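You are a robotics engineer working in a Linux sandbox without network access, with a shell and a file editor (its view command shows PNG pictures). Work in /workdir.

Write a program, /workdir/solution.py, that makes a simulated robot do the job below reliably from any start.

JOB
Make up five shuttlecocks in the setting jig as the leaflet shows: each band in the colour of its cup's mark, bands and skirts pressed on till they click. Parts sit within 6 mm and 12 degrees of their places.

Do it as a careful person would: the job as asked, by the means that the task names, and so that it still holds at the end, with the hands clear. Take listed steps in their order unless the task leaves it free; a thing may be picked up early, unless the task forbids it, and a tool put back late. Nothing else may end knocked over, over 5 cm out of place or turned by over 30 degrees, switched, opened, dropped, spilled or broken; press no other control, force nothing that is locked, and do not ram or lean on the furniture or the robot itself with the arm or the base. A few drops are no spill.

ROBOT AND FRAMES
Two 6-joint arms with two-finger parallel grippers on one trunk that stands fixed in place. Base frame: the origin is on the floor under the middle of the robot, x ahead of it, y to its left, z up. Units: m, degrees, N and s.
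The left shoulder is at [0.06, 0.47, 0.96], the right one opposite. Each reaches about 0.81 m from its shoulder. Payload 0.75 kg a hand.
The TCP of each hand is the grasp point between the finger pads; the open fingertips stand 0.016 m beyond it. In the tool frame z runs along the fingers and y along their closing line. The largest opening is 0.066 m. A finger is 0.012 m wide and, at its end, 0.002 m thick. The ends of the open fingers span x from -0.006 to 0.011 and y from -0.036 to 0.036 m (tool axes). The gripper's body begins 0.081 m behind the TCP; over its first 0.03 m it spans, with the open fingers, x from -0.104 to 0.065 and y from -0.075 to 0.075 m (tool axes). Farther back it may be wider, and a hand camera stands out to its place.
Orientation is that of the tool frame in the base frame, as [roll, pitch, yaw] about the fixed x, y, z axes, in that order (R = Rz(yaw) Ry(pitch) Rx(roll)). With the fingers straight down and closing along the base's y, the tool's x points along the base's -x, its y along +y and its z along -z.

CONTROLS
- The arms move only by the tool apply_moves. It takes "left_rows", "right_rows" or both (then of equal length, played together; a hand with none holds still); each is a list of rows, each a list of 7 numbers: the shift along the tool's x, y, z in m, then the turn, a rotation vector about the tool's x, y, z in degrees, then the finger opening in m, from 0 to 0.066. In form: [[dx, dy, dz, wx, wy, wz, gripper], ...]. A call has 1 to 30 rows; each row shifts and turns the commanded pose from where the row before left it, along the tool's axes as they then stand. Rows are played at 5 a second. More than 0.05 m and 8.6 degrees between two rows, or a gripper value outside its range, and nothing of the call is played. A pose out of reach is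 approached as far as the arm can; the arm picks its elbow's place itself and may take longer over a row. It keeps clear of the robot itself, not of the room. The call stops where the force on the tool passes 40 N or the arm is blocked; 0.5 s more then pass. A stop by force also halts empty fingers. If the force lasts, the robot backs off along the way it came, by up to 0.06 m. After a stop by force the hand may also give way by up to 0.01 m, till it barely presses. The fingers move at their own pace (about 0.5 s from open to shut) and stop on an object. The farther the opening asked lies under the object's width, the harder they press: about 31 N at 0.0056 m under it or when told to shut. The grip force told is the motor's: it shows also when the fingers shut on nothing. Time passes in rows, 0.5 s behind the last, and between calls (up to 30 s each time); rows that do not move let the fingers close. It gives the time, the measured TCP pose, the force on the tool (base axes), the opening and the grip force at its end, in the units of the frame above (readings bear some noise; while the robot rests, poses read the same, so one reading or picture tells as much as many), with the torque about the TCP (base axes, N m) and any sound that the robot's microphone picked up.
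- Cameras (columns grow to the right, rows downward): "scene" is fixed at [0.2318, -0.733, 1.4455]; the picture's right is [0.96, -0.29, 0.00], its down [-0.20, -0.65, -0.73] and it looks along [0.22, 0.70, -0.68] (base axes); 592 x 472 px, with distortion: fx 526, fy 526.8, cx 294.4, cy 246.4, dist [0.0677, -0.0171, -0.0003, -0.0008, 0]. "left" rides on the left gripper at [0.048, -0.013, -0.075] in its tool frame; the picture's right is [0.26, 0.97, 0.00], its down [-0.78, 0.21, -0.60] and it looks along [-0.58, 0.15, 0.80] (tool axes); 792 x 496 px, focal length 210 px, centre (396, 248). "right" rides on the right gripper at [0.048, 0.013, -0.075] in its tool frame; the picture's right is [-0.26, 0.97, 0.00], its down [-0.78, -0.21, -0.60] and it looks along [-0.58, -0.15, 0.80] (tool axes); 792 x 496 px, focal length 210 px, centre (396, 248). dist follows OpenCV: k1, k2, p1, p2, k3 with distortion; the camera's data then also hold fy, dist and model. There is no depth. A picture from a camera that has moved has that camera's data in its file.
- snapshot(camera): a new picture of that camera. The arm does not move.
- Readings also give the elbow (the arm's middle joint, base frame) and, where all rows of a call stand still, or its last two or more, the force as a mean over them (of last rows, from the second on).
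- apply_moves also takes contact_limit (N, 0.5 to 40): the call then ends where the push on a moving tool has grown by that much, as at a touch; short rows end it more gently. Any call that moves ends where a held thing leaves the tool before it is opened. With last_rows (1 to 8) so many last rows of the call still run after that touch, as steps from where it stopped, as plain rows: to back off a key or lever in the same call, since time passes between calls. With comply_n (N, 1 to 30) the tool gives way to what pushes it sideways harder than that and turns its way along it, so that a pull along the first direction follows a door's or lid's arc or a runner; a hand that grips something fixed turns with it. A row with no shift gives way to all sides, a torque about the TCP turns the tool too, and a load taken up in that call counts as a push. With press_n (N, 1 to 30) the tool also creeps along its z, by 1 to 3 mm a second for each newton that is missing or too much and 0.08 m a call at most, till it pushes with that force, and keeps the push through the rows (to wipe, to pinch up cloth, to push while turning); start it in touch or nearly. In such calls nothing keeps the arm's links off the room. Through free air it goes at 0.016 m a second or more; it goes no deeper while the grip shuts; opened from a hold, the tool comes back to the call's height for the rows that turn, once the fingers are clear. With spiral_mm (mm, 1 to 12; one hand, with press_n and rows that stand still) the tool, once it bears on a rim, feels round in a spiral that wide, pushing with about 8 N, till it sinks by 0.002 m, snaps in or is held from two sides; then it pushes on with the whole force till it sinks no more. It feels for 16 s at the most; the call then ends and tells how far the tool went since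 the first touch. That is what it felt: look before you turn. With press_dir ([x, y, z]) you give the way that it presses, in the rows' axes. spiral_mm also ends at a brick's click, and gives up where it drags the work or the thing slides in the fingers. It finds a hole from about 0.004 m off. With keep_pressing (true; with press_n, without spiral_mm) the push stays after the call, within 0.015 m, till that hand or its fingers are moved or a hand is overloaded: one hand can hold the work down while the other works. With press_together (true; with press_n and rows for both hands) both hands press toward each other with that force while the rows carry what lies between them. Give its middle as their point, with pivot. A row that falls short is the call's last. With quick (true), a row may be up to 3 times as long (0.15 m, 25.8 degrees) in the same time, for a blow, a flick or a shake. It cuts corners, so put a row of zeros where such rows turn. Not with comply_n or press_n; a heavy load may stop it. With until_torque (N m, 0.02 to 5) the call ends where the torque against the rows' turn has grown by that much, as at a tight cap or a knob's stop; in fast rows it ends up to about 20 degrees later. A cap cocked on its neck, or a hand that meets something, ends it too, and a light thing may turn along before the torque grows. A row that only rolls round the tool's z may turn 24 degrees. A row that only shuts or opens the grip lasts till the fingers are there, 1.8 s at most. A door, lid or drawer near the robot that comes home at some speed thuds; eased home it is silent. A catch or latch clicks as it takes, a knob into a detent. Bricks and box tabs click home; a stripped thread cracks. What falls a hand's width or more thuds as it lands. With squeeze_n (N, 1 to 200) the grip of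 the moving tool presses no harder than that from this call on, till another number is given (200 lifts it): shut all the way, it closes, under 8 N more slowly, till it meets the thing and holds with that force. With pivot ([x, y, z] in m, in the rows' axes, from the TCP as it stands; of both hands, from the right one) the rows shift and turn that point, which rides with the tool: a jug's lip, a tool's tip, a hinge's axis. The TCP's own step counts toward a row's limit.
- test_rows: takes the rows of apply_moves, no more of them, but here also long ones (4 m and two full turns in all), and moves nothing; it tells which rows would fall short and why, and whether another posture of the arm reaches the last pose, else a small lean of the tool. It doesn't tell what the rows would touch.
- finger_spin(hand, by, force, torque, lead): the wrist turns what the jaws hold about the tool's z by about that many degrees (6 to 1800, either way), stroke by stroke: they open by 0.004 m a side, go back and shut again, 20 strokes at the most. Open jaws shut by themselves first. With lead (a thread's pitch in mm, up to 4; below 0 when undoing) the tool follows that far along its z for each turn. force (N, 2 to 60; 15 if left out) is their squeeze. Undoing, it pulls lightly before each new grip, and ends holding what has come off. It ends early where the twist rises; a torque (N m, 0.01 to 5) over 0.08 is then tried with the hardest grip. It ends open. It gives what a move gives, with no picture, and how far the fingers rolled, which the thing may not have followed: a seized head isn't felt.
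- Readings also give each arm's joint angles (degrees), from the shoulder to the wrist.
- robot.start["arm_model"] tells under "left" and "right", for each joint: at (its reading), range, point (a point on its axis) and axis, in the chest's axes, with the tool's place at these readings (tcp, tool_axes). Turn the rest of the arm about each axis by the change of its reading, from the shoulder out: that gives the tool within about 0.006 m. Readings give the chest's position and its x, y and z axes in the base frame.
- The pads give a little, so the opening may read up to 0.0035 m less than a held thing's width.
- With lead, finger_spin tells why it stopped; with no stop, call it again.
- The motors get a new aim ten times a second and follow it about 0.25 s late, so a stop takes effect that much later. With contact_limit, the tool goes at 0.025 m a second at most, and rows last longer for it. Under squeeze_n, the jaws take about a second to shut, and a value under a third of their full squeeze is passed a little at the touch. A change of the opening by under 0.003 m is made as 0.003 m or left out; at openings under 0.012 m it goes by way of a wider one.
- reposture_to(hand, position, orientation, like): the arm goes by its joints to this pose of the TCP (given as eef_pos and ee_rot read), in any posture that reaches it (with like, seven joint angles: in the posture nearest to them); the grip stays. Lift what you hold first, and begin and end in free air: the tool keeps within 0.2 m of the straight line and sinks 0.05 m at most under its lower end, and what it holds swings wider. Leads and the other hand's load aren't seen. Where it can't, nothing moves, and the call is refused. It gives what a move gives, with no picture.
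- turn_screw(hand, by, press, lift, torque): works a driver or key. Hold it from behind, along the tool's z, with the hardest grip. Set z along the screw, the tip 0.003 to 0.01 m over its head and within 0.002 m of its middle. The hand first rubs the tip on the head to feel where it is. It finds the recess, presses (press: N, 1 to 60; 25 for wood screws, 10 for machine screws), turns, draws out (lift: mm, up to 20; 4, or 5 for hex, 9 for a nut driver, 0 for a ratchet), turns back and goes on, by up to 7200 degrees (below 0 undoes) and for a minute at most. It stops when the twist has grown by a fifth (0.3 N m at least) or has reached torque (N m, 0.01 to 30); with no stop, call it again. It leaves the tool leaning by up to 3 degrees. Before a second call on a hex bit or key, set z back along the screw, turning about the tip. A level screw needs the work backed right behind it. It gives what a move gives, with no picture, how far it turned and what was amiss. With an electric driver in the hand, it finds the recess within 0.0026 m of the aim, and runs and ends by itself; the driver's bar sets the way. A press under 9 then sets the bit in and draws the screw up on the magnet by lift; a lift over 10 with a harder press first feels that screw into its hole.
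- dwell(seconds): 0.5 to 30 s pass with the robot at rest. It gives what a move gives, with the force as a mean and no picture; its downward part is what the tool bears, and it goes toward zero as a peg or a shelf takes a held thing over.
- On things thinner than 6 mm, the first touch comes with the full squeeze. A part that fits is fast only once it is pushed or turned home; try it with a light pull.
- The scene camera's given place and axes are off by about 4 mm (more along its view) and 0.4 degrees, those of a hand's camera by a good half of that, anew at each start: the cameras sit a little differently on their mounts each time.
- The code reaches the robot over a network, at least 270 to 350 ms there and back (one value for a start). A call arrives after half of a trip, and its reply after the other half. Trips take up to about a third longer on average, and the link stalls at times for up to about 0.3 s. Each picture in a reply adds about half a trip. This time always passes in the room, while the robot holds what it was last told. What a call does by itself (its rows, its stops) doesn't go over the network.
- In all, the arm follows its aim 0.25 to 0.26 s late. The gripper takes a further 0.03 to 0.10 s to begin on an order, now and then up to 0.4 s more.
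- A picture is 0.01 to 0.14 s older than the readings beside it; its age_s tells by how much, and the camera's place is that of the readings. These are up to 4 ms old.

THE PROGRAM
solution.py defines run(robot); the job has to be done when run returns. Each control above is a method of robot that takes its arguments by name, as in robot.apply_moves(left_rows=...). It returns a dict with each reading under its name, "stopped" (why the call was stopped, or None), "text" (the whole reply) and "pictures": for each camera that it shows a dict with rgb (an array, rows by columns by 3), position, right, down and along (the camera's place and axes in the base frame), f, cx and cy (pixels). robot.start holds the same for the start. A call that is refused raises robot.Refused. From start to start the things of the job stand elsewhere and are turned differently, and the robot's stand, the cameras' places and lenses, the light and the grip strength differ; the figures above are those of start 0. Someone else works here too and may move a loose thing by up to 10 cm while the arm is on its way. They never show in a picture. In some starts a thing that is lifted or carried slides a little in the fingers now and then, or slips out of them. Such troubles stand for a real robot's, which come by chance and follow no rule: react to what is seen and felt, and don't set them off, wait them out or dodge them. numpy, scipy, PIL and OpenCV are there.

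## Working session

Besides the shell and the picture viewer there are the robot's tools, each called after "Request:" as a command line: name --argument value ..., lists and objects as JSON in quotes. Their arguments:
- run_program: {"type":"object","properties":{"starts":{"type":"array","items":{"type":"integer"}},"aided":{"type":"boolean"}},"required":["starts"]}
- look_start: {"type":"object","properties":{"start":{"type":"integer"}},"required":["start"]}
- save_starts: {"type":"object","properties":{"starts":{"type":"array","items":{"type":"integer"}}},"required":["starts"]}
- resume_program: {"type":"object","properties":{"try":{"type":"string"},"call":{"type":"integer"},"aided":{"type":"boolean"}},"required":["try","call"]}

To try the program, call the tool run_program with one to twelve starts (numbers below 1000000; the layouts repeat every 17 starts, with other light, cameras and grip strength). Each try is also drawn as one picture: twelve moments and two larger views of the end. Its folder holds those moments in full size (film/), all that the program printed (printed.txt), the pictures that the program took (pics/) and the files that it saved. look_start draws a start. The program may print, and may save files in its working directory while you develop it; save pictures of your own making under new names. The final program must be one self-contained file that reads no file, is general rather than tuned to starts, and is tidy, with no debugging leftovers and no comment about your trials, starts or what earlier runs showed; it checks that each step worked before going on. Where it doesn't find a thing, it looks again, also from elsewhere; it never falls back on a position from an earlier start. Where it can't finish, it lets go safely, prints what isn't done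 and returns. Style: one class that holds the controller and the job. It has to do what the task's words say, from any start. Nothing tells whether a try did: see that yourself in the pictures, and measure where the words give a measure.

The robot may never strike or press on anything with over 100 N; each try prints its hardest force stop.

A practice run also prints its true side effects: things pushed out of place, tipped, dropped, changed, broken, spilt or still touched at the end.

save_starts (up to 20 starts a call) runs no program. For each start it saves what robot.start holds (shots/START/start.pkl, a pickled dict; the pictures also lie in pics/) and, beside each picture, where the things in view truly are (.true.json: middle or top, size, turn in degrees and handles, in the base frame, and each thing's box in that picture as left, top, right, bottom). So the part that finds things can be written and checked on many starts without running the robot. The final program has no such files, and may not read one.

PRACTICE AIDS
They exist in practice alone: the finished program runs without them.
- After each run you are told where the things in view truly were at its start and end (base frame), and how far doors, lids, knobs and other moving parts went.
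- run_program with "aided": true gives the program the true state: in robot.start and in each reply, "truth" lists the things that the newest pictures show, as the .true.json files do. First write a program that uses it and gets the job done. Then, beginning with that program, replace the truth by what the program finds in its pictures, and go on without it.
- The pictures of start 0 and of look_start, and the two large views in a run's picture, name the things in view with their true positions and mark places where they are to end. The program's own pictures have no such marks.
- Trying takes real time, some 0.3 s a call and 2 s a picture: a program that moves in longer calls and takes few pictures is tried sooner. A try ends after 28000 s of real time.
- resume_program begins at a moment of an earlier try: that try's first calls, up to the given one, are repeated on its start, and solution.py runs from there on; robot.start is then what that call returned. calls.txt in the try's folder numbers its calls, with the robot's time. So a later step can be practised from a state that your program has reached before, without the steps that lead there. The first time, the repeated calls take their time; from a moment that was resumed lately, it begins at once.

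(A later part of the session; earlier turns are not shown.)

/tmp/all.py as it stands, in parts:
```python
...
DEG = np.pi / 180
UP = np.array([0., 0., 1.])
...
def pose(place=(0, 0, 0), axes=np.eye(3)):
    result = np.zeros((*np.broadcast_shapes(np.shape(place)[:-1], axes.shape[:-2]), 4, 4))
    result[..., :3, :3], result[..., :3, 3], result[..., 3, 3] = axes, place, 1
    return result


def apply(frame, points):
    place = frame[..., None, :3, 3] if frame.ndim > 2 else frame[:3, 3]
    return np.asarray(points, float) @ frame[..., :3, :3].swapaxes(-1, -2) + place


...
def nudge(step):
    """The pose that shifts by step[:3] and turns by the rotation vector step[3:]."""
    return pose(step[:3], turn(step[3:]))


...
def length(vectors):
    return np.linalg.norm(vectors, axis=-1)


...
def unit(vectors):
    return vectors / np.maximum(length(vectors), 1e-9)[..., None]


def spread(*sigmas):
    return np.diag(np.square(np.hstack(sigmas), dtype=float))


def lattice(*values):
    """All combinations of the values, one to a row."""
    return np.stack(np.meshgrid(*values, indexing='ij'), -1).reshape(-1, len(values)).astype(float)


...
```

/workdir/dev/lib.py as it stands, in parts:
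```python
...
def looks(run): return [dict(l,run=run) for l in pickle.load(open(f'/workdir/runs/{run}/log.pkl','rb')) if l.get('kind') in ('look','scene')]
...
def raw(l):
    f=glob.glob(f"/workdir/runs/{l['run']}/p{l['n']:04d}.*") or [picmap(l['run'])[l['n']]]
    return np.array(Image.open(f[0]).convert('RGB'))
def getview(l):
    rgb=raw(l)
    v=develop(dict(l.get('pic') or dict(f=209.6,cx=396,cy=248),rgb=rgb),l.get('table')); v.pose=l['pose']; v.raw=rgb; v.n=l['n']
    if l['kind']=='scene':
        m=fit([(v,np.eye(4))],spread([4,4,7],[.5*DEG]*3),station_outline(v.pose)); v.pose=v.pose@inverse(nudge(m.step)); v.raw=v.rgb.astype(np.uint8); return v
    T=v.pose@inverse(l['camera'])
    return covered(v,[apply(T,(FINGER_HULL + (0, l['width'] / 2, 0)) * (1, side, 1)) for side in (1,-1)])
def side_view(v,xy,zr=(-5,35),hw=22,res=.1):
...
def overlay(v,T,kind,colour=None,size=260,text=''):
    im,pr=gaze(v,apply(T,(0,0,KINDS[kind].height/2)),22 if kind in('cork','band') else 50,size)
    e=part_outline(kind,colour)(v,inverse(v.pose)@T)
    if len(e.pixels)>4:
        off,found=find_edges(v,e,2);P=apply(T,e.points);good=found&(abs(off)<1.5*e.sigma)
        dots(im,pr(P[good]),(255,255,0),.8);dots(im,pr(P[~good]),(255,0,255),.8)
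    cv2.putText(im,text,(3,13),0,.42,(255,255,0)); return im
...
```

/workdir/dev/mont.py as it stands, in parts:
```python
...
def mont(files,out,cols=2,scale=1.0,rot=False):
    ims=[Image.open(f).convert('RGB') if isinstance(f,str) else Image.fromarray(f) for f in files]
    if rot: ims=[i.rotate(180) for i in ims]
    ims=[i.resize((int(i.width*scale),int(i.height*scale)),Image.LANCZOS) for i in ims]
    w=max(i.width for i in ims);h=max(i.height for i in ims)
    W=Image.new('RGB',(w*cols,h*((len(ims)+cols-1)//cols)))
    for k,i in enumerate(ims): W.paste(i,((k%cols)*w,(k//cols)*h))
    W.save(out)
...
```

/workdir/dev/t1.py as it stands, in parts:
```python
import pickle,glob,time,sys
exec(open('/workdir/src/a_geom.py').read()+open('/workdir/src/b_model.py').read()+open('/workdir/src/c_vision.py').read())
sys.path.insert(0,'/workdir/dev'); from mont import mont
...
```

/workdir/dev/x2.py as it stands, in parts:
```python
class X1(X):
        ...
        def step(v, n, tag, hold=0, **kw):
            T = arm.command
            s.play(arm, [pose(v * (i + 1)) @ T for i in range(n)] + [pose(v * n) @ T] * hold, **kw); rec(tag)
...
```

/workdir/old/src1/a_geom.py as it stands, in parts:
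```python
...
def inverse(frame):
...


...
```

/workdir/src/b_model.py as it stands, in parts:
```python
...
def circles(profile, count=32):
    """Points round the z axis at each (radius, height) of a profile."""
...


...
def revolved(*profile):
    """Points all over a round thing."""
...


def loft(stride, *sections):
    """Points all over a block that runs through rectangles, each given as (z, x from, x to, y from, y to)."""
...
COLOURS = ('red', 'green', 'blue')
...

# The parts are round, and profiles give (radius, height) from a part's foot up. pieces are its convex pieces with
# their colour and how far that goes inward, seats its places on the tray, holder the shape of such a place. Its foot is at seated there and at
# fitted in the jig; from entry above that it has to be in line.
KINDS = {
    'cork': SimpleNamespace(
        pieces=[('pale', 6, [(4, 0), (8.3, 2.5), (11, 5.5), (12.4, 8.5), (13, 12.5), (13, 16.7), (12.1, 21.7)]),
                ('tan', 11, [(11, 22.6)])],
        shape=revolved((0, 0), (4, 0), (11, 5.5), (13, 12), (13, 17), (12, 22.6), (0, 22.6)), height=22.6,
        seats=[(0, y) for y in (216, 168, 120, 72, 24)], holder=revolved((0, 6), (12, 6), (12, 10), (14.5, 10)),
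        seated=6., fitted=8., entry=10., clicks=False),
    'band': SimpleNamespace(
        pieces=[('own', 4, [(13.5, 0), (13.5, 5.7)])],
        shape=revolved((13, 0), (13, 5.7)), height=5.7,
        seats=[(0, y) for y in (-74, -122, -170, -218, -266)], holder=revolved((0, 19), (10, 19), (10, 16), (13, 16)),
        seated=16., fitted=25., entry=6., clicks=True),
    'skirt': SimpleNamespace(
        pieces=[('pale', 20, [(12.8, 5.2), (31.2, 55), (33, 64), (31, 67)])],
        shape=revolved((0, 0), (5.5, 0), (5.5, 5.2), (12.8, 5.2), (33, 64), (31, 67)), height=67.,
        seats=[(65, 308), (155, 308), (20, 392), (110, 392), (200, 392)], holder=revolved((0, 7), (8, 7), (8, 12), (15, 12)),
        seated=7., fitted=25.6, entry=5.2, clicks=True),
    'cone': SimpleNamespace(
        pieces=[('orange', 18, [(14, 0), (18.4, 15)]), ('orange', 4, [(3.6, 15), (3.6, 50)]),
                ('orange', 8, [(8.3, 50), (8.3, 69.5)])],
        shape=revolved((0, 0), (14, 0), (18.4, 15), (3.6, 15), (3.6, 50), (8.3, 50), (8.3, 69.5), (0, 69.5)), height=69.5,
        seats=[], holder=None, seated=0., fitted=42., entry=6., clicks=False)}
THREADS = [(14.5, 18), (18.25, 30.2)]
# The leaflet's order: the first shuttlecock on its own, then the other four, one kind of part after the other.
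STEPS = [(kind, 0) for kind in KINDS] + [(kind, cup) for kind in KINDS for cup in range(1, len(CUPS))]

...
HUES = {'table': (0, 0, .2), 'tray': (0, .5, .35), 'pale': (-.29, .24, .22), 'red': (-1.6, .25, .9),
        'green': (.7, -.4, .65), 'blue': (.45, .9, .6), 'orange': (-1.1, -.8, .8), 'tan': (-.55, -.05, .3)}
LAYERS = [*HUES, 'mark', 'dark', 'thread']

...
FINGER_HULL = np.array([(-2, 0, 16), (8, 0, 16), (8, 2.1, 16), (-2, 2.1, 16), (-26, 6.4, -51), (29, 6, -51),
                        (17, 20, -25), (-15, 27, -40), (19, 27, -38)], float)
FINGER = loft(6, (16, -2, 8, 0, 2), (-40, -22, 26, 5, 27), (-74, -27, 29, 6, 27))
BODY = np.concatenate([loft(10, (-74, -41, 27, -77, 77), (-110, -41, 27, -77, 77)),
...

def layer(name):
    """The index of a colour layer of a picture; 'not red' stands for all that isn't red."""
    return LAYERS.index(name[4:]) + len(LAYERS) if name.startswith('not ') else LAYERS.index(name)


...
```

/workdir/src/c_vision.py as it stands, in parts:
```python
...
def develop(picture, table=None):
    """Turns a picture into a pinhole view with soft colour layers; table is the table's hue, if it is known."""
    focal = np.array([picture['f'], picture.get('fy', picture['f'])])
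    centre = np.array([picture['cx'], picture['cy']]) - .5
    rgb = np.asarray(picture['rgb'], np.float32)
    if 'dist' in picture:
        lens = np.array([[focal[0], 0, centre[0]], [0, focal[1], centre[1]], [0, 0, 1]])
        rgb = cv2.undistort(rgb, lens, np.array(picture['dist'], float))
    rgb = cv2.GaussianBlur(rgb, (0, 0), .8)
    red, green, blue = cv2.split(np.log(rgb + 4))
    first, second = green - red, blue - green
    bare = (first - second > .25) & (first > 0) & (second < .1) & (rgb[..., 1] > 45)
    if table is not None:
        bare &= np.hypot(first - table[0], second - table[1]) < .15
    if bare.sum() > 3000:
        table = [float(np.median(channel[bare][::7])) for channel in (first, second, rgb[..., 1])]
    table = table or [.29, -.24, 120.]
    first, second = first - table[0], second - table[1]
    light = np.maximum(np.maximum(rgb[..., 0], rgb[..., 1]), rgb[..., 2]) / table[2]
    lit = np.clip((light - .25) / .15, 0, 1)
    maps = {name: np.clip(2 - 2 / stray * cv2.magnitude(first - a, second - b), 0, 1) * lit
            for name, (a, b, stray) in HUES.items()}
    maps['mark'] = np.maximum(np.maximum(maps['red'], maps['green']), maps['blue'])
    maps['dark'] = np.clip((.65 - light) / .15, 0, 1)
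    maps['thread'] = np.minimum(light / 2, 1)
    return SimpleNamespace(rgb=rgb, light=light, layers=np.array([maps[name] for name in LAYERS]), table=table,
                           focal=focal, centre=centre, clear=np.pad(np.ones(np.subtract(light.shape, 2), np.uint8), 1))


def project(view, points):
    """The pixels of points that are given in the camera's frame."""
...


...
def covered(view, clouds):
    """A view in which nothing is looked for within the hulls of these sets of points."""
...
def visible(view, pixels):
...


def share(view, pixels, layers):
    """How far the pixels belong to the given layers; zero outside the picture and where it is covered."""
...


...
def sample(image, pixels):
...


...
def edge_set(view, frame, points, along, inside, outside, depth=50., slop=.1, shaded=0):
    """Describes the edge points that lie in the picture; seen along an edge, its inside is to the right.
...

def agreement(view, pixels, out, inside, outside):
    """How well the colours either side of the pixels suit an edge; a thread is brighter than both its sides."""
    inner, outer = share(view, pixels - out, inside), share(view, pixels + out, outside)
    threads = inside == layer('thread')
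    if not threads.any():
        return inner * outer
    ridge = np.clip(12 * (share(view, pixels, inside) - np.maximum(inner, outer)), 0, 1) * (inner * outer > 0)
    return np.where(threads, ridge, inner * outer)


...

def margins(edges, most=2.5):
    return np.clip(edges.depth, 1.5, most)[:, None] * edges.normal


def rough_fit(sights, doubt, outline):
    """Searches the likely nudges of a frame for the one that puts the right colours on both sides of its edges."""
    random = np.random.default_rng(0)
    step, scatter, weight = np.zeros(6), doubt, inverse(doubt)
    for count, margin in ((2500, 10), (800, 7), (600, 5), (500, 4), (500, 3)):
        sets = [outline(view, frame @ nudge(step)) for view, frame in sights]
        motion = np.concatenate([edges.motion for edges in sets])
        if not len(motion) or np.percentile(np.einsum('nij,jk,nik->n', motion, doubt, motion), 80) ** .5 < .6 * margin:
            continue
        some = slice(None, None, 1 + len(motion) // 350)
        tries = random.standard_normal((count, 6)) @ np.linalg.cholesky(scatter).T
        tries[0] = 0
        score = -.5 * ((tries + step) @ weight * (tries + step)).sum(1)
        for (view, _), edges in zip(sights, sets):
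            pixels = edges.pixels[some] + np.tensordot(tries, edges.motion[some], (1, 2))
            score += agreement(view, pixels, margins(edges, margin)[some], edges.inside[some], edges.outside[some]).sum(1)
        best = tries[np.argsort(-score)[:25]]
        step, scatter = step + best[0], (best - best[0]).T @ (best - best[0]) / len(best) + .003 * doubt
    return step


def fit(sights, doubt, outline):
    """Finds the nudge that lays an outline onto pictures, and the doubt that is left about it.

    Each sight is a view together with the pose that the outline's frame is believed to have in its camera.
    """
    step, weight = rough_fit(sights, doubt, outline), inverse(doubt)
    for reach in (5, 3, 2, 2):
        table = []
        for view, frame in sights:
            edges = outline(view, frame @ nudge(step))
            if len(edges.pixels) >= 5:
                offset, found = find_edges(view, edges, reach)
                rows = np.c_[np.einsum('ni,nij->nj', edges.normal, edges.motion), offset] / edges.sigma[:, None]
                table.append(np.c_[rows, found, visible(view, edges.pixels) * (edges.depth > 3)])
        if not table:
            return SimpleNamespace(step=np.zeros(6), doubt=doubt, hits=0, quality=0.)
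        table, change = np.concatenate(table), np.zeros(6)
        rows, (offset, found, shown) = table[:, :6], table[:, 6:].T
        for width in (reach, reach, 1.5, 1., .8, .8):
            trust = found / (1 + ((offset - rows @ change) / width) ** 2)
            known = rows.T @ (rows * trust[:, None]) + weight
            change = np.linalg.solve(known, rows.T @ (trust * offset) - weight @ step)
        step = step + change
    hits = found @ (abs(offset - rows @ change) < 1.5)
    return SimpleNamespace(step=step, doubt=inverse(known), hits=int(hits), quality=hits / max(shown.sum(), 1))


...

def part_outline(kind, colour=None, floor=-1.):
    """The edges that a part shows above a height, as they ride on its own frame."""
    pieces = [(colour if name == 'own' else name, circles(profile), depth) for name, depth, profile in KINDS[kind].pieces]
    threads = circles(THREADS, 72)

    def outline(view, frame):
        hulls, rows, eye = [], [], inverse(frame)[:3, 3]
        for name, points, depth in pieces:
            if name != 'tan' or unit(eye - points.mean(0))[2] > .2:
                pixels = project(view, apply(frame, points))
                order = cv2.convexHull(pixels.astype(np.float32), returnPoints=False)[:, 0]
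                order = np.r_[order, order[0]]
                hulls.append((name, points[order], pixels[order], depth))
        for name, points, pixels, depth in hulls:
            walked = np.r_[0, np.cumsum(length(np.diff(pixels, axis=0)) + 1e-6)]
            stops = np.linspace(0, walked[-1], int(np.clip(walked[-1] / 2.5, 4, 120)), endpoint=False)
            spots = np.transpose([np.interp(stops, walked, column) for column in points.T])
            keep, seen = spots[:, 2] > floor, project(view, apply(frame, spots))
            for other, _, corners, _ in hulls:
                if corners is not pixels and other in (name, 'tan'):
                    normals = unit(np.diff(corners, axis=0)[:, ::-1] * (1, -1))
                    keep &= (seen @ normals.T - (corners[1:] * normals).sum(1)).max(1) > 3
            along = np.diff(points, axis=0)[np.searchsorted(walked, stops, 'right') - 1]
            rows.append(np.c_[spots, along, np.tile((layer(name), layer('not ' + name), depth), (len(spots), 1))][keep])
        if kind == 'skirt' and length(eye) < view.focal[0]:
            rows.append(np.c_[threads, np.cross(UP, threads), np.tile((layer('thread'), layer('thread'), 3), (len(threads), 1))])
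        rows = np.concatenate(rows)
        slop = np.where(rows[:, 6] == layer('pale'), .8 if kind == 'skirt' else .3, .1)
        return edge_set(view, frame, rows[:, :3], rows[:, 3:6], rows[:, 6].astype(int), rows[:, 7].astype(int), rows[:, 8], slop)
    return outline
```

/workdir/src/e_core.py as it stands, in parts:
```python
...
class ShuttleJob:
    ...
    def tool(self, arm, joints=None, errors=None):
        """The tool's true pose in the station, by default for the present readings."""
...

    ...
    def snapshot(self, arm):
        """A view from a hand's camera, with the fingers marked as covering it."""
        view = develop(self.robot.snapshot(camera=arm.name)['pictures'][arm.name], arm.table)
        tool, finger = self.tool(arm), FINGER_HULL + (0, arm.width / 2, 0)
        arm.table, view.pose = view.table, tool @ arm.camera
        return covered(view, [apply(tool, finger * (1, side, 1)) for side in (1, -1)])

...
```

View /workdir/pics/a.png

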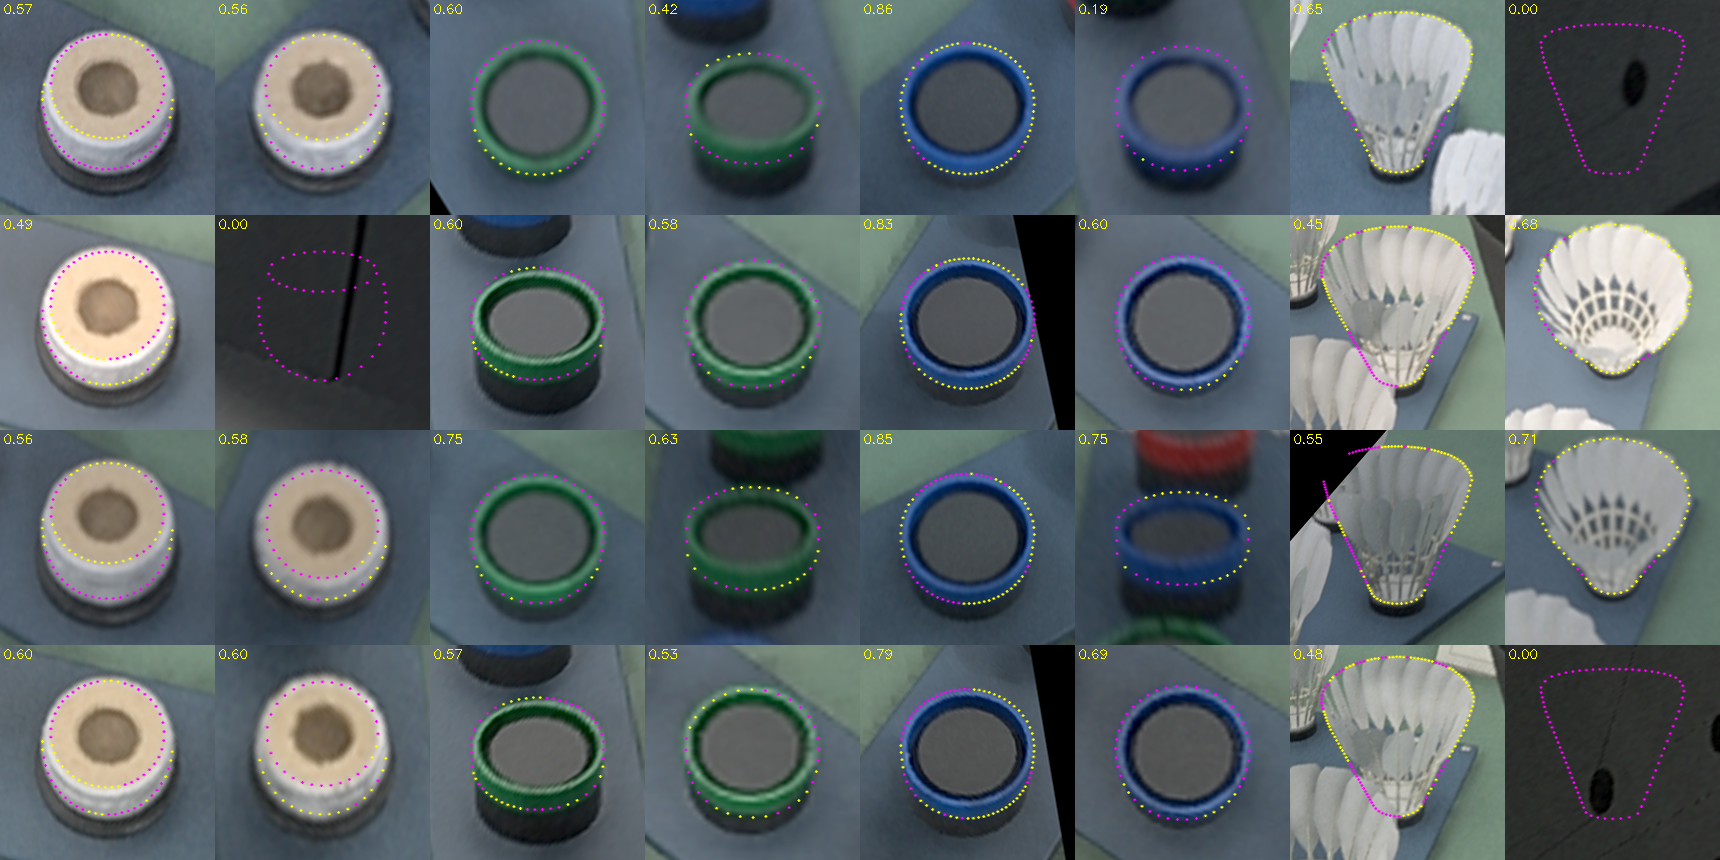

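```bash
cd /workdir && python - <<'E'
s=open('src/c_vision.py').read()
s=s.replace("""    maps['dark'] =""","""    maps['cork'] = np.minimum(maps['pale'] + maps['tan'], 1)
    maps['dark'] =""")
a=s.index('def agreement'); b=s.index('def rough_fit')
s=s[:a]+'''def margins(edges, most=2.5):
    """How far to both sides of the edges their colours are judged."""
    rings = np.isin(edges.outside, [layer(colour) for colour in COLOURS])
    return np.where(rings, edges.depth + 1.5, np.clip(edges.depth, 1.5, most))[:, None] * edges.normal


def agreement(view, pixels, out, inside, outside):
    """How well the colours either side of the pixels suit an edge.

    A cork also stands out by being brighter, a thread is brighter than both its sides, and a band is a line of colour.
    """
    inner, outer = share(view, pixels - out, inside), share(view, pixels + out, outside)
    lines, bright = inside == outside, np.isin(inside, [layer('cork'), layer('tan')])
    if not (lines | bright).any():
        return inner * outer
    within, upon, without = (share(view, pixels + side * out, layer('thread')) for side in (-1, 0, 1))
    thread = np.clip(12 * (upon - np.maximum(within, without)), 0, 1)
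    band = share(view, pixels, inside) * (1 - outer) * (1 - inner / 2)
    cork = inner * np.maximum(outer, np.clip(9.3 - 10 * without / (within + 1e-3), 0, 1))
    return np.select([inside == layer('thread'), lines, bright], [thread, band, cork], inner * outer) * (within * without > 0)


def find_edges(view, edges, reach):
    """How many pixels outward each edge truly lies, and whether it was found."""
    rings = (edges.inside == edges.outside) & (edges.inside != layer('thread'))
    reach += int(edges.depth[rings].max(initial=0))
    steps = np.arange(-reach - 4, reach + 4.1, .5)
    line = edges.pixels[:, None] + steps[:, None] * edges.normal[:, None]
    aside = edges.normal[:, None, ::-1] * (1., -1.)
    each, index = np.arange(len(line)), np.arange(8, len(steps) - 8)
    match = agreement(view, line[:, index], margins(edges)[:, None], edges.inside[:, None], edges.outside[:, None])
    nearest = index[(match - .01 * abs(steps[index])).argmax(1)]
    match = match * (abs(index - nearest[:, None]) < 10)
    at = np.clip(np.round(match @ index / np.maximum(match.sum(1), 1e-6)).astype(int), index[0], index[-1])
    found = match[each, at - index[0]] > .4
    if rings.all():
        near = abs(steps - steps[at, None]) <= edges.depth[:, None] + 2
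        colour = sample(view.layers[edges.inside[0]], line) * near
        return colour @ steps / (colour.sum(1) + 1e-6), found & (visible(view, line) >= near).all(1)
    colours = sample(view.rgb, line) + sample(view.rgb, line + aside) + sample(view.rgb, line - aside)
    within, without = colours[each, at - 5], colours[each, at + 5]
    shadow = unit(np.where(edges.shaded[:, None] > 0, without, within)) * abs(edges.shaded[:, None])
    contrast = without - within
    contrast = contrast - shadow * (contrast * shadow).sum(1, keepdims=True)
    level = np.einsum('nsc,nc->ns', colours, contrast)
    slope = np.pad(level[:, 4:] - level[:, :-4], ((0, 0), (2, 2)))
    threads, level = edges.inside == layer('thread'), colours.sum(2)
    slope[threads, 3:-3] = (2 * level[:, 3:-3] - level[:, 6:] - level[:, :-6])[threads]
    at = np.where(abs(np.arange(len(steps)) - at[:, None]) <= 4, slope, -np.inf).argmax(1)
    before, peak, after = slope[each, at - 1], slope[each, at], slope[each, at + 1]
    found &= (peak >= before) & (peak >= after) & (edges.depth > 3)
    return steps[at] + np.clip(.25 * (before - after) / np.minimum(before - 2 * peak + after, -1e-6), -.5, .5), found


'''+s[b:]
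s=s.replace("visible(view, edges.pixels) * (edges.depth > 3)]","visible(view, edges.pixels) * (found | (edges.depth > 3))]")
a=s.index('def part_outline')
s=s[:a]+'''def part_outline(kind, colour=None, floor=-1.):
    """The edges and lines that a part shows above a height, as they ride on its own frame."""
    model = KINDS[kind]
    pieces = [(circles(profile), depth) for depth, profile in model.pieces]

    def outline(view, frame):
        hulls, rows, eye = [], [], inverse(frame)[:3, 3]
        for points, depth in pieces:
            pixels = project(view, apply(frame, points))
            order = cv2.convexHull(pixels.astype(np.float32), returnPoints=False)[:, 0]
            order = np.r_[order, order[0]]
            hulls.append((points[order], pixels[order], depth))
        for points, pixels, depth in hulls:
            walked = np.r_[0, np.cumsum(length(np.diff(pixels, axis=0)) + 1e-6)]
            stops = np.linspace(0, walked[-1], int(np.clip(walked[-1] / 2.5, 4, 120)), endpoint=False)
            spots = np.transpose([np.interp(stops, walked, column) for column in points.T])
            keep, seen = spots[:, 2] > floor, project(view, apply(frame, spots))
            for _, corners, _ in hulls:
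                if corners is not pixels:
                    normals = unit(np.diff(corners, axis=0)[:, ::-1] * (1, -1))
                    keep &= (seen @ normals.T - (corners[1:] * normals).sum(1)).max(1) > 3
            along = np.diff(points, axis=0)[np.searchsorted(walked, stops, 'right') - 1]
            look = layer(model.colour), layer('not ' + model.colour), depth, model.slop, 0
            rows.append(np.c_[spots, along, np.tile(look, (len(spots), 1))][keep])
        for radius, height, inside, outside, *look in model.rings:
            sight = eye - height * UP
            if inside == 'tan' and unit(sight)[2] < .25 or inside == 'thread' and length(sight) > view.focal[0]:
                continue
            spots = circles([(radius, height)], int(np.clip(3.5 * abs(radius) * view.focal[0] / length(sight), 4, 72)))
            look = layer(inside or colour), layer(outside or colour), *look
            rows.append(np.c_[spots, np.sign(radius) * np.cross(UP, spots), np.tile(look, (len(spots), 1))])
        rows = np.concatenate(rows)
        return edge_set(view, frame, rows[:, :3], rows[:, 3:6], *rows[:, 6:8].T.astype(int), *rows[:, 8:].T)
    return outline
'''
open('src/c_vision.py','w').write(s)
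s=open('src/b_model.py').read()
a=s.index('# The parts are round'); b=s.index("# The leaflet's order")
s=s[:a]+'''# The parts are round, and profiles give (radius, height) from a part's foot up.
# pieces: the convex pieces that make its outline, each with how far its colour goes inward; slop: how ragged that is.
# rings: circles on it, as radius (below zero round a hole), height, both layers, depth, slop and shading.
# seats: its places on the tray; holder: their shape. Its foot is at seated there and at fitted in the jig, and from
# entry above that it has to be in line.
KINDS = {
    'cork': SimpleNamespace(
        shape=revolved((0, 0), (4, 0), (11, 5.5), (13, 12), (13, 17), (12, 22.6), (0, 22.6)), height=22.6,
        pieces=[(6, [(4, 0), (8.3, 2.5), (11, 5.5), (12.4, 8.5), (13, 12.5), (13, 16.7), (12.1, 22.4)])], colour='cork',
        slop=.3, rings=[(11, 22.6, 'tan', 'not tan', 5, .8, -1), (-5.9, 22.6, 'tan', 'dark', 5, .1, 0)],
        seats=[(0, y) for y in (216, 168, 120, 72, 24)], holder=revolved((0, 6), (12, 6), (12, 10), (14.5, 10)),
        seated=6., fitted=8., entry=10., clicks=False),
    'band': SimpleNamespace(
        shape=revolved((13, 0), (13, 5.7)), height=5.7,
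        pieces=[], colour='mark', rings=[(12.3, 2.85, None, None, 3, .2, 0)],
        seats=[(0, y) for y in (-74, -122, -170, -218, -266)], holder=revolved((0, 19), (10, 19), (10, 16), (13, 16)),
        seated=16., fitted=25., entry=6., clicks=True),
    'skirt': SimpleNamespace(
        shape=revolved((0, 0), (5.5, 0), (5.5, 5.2), (12.8, 5.2), (33, 64), (31, 67)), height=67.,
        pieces=[(20, [(12.8, 5.2), (31.2, 55), (33, 64), (31, 67)])], colour='pale', slop=.8,
        rings=[(14.5, 18, 'thread', 'thread', 3, .1, 0), (18.25, 30.2, 'thread', 'thread', 3, .1, 0)],
        seats=[(65, 308), (155, 308), (20, 392), (110, 392), (200, 392)],
        holder=revolved((0, 7), (8, 7), (8, 12), (15, 12)), seated=7., fitted=25.6, entry=5.2, clicks=True),
    'cone': SimpleNamespace(
        shape=revolved((0, 0), (14, 0), (18.4, 15), (3.6, 15), (3.6, 50), (8.3, 50), (8.3, 69.5), (0, 69.5)), height=69.5,
        pieces=[(18, [(14, 0), (18.4, 15)]), (4, [(3.6, 15), (3.6, 50)]), (8, [(8.3, 50), (8.3, 69.5)])], colour='orange',
        slop=.2, rings=[], seats=[], holder=None, seated=0., fitted=42., entry=6., clicks=False)}
'''+s[b:]
s=s.replace("LAYERS = [*HUES, 'mark', 'dark', 'thread']","LAYERS = [*HUES, 'mark', 'cork', 'dark', 'thread']")
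s=s.replace('''FINGER = loft(''','''FINGER_ROOT = lattice((-27, 29), (6, 27), (-48, -74))
PALM = lattice((-116, 25), (-100, 100), (-74, -110))
FINGER = loft(''')
s=s.replace('''def layer(name):''','''def hand_hulls(opening):
    """What its own camera sees of a hand."""
    return [PALM] + [(hull + (0, opening / 2, 0)) * (1, side, 1) for hull in (FINGER_HULL, FINGER_ROOT) for side in (1, -1)]


def layer(name):''')
open('src/b_model.py','w').write(s)
s=open('src/e_core.py').read()
s=s.replace('''        tool, finger = self.tool(arm), FINGER_HULL + (0, arm.width / 2, 0)
        arm.table, view.pose = view.table, tool @ arm.camera
        return covered(view, [apply(tool, finger * (1, side, 1)) for side in (1, -1)])''','''        arm.table, view.pose = view.table, self.tool(arm) @ arm.camera
        return covered(view, [apply(self.tool(arm), hull) for hull in hand_hulls(arm.width)])''')
open('src/e_core.py','w').write(s)
s=open('dev/lib.py').read()
s=s.replace("[apply(T,(FINGER_HULL + (0, l['width'] / 2, 0)) * (1, side, 1)) for side in (1,-1)]","[apply(T,h) for h in hand_hulls(l['width'])]")
open('dev/lib.py','w').write(s)
E
cd dev; cat > t4.py <<'E'
from lib import *
ims=[]
for l in looks('012_start1')+looks('013_start1'):
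    kind,st=(l['tag'].split()+[''])[:2]
    if l['held'] is None or st not in('gripped','lifted','over','hover') or kind not in('cork','band'):continue
    v=getview(l);t=time.time();col='green' if l['hand']=='right' else 'blue'
    c={'cork':20,'band':3,'skirt':66}[kind]
    A=np.eye(6);A[0,4]=-c;A[1,3]=c
    F=inverse(l['camera'])@l['held'];m=fit([(v,F)],A@spread(3,.3,3,np.array([2,6,.01])*DEG)@A.T,part_outline(kind,col))
    T=v.pose@F@nudge(m.step);tr=min((x for x in l['truth'] if kind in x['name']),key=lambda x:length(np.array(x['centre'])*1000-(335,-50,740)-T[:3,3]))
    print(l['n'],l['tag'],m.step[:3].round(1),(m.step[3:5]/DEG).round(1),m.hits,'%.2f'%m.quality,np.sqrt(np.diag(m.doubt))[:3].round(1),'vs truth',(apply(T,(0,0,{'cork':11.4,'band':2.9,'skirt':33.7}[kind]))-(np.array(tr['centre'])*1000-(335,-50,740))).round(1),'%.0f'%(np.arccos(T[2,2])/DEG),tr['tilt'])
    ims.append(overlay(v,T,kind,col,215,l['tag']))
a=v.raw.copy();a[v.clear==0,0]=150;ims.append(cv2.resize(a,(215,135),interpolation=cv2.INTER_AREA))
mont(ims,'/workdir/pics/a.png',8)
E
python t4.py
```

```text
23 cork gripped [-4.1  0.5  0.6] [ 2.5 13.8] 62 0.40 [0.3 0.3 0.4] vs truth [-0.9 -0.8 -0.3] 14 3
25 cork lifted [-4.2  0.3  0.4] [ 1.9 14.7] 69 0.45 [0.3 0.3 0.4] vs truth [-1.2 -1.4  0.1] 15 3
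27 cork over [-4.5 -0.3  1.1] [-1.2 15.7] 56 0.37 [0.3 0.3 0.4] vs truth [-1.6 -0.6  0.7] 16 2
31 cork hover [-4.  -0.3  0.5] [-1.4 14.6] 58 0.38 [0.3 0.3 0.5] vs truth [-1.5 -1.1  0.6] 14 3
50 band gripped [-0.4  0.1  2.6] [-2.5 -5.5] 43 0.84 [0.4 0.1 1. ] vs truth [-0.6 -1.3  2.5] 6 0
52 band lifted [-0.1  0.1  1.2] [ 0.  -7.5] 45 0.85 [0.3 0.2 0.9] vs truth [-0.8 -1.3  1. ] 7 0
54 band over [-0.5  0.3 -2.8] [3.4 8.6] 41 0.72 [0.6 0.2 0.8] vs truth [-0.9 -0.2 -3.3] 9 0
62 band hover [-0.7 -0.1  2.8] [-3.  -2.5] 40 0.77 [0.5 0.2 1.1] vs truth [-1.  -0.8  2.8] 4 0
101 cork gripped [-3.6 -0.3  1.2] [-0.5 13.3] 56 0.39 [0.4 0.3 0.4] vs truth [-1.   0.5  0.3] 13 0
103 cork lifted [ 7.2  0.1 -5.5] [  0.2 -24.6] 42 0.30 [0.9 0.6 1. ] vs truth [ 1.8 -1.8 -6.8] 24 0
105 cork over [ 3.   0.4 -4.8] [  1.5 -11. ] 43 0.31 [0.4 0.5 1.2] vs truth [ 0.6 -1.1 -5.8] 11 0
114 cork hover [ 3.5  0.1 -4.8] [  0.6 -11.5] 20 0.14 [0.9 0.6 1.3] vs truth [ 1.3 -0.6 -5.3] 12 0
135 band gripped [ 0.2 -0.3  0.3] [ 0.2 -6.5] 34 0.62 [0.8 0.2 0.9] vs truth [-0.6  0.3  0.2] 7 0
137 band lifted [-0.1 -0.2 -0.7] [-0.4 -1.9] 43 0.77 [0.8 0.2 0.8] vs truth [-0.6 -0.1 -0.5] 2 0
140 band over [-0.9 -0.3  0.1] [-0.6 -1.1] 46 0.84 [0.9 0.2 0.8] vs truth [-0.6  0.8  0.6] 1 0
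144 band hover [-1.  -0.3  0.3] [-0.5 -1.2] 45 0.83 [0.9 0.2 0.8] vs truth [-0.9  0.3  0.4] 1 0
23 cork gripped [-4.3  0.6  0.2] [ 1.5 15. ] 67 0.47 [0.3 0.3 0.4] vs truth [-0.9 -1.4 -0.9] 15 1
25 cork lifted [-4.4  0.7  0.3] [ 1.9 15.6] 71 0.49 [0.3 0.3 0.4] vs truth [-1.2 -1.5 -0.7] 16 1
27 cork over [-5.   0.3  0.6] [ 0.  17.7] 65 0.45 [0.3 0.3 0.4] vs truth [-1.4 -0.8  0.2] 18 1
31 cork hover [-4.8  0.5  1. ] [ 0.8 16.7] 70 0.49 [0.3 0.3 0.4] vs truth [-1.5 -0.9  0.4] 17 0
58 cork gripped [ 7.2 -0.1 -5.7] [ -0.3 -25. ] 47 0.32 [0.8 0.5 0.9] vs truth [ 2.  -1.5 -7.3] 25 0
60 cork lifted [ 6.6 -0.1 -6.1] [ -0.6 -23.3] 48 0.33 [0.8 0.5 1. ] vs truth [ 1.6 -1.8 -6.8] 23 0
62 cork over [ 2.6 -0.1 -3.7] [  0.  -10.1] 35 0.25 [0.6 0.5 1.3] vs truth [ 0.8 -0.8 -3.6] 10 0
66 cork hover [ 4.5 -0.2 -3.5] [ -0.4 -14.9] 29 0.20 [1.1 0.6 1.2] vs truth [ 1.2 -0.9 -3.9] 15 0
93 cork gripped [ 7.  -0.1 -2. ] [ -0.4 -25.5] 47 0.29 [0.4 0.4 0.8] vs truth [ 1.2 -1.7 -3.7] 26 0
95 cork lifted [-5.4 -0.9  2.9] [-1.7 14.4] 54 0.35 [0.4 0.3 0.3] vs truth [-2.   1.6  2.7] 15 0
97 cork over [ 6.3 -0.1 -1.1] [ -0.2 -26.1] 51 0.32 [0.3 0.4 0.8] vs truth [ 0.5 -1.5 -3.1] 26 0
106 cork hover [ 4.9 -0.6  1.9] [ -1.3 -23.1] 48 0.30 [0.4 0.4 0.7] vs truth [-0.6 -0.5  0.6] 23 0
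```

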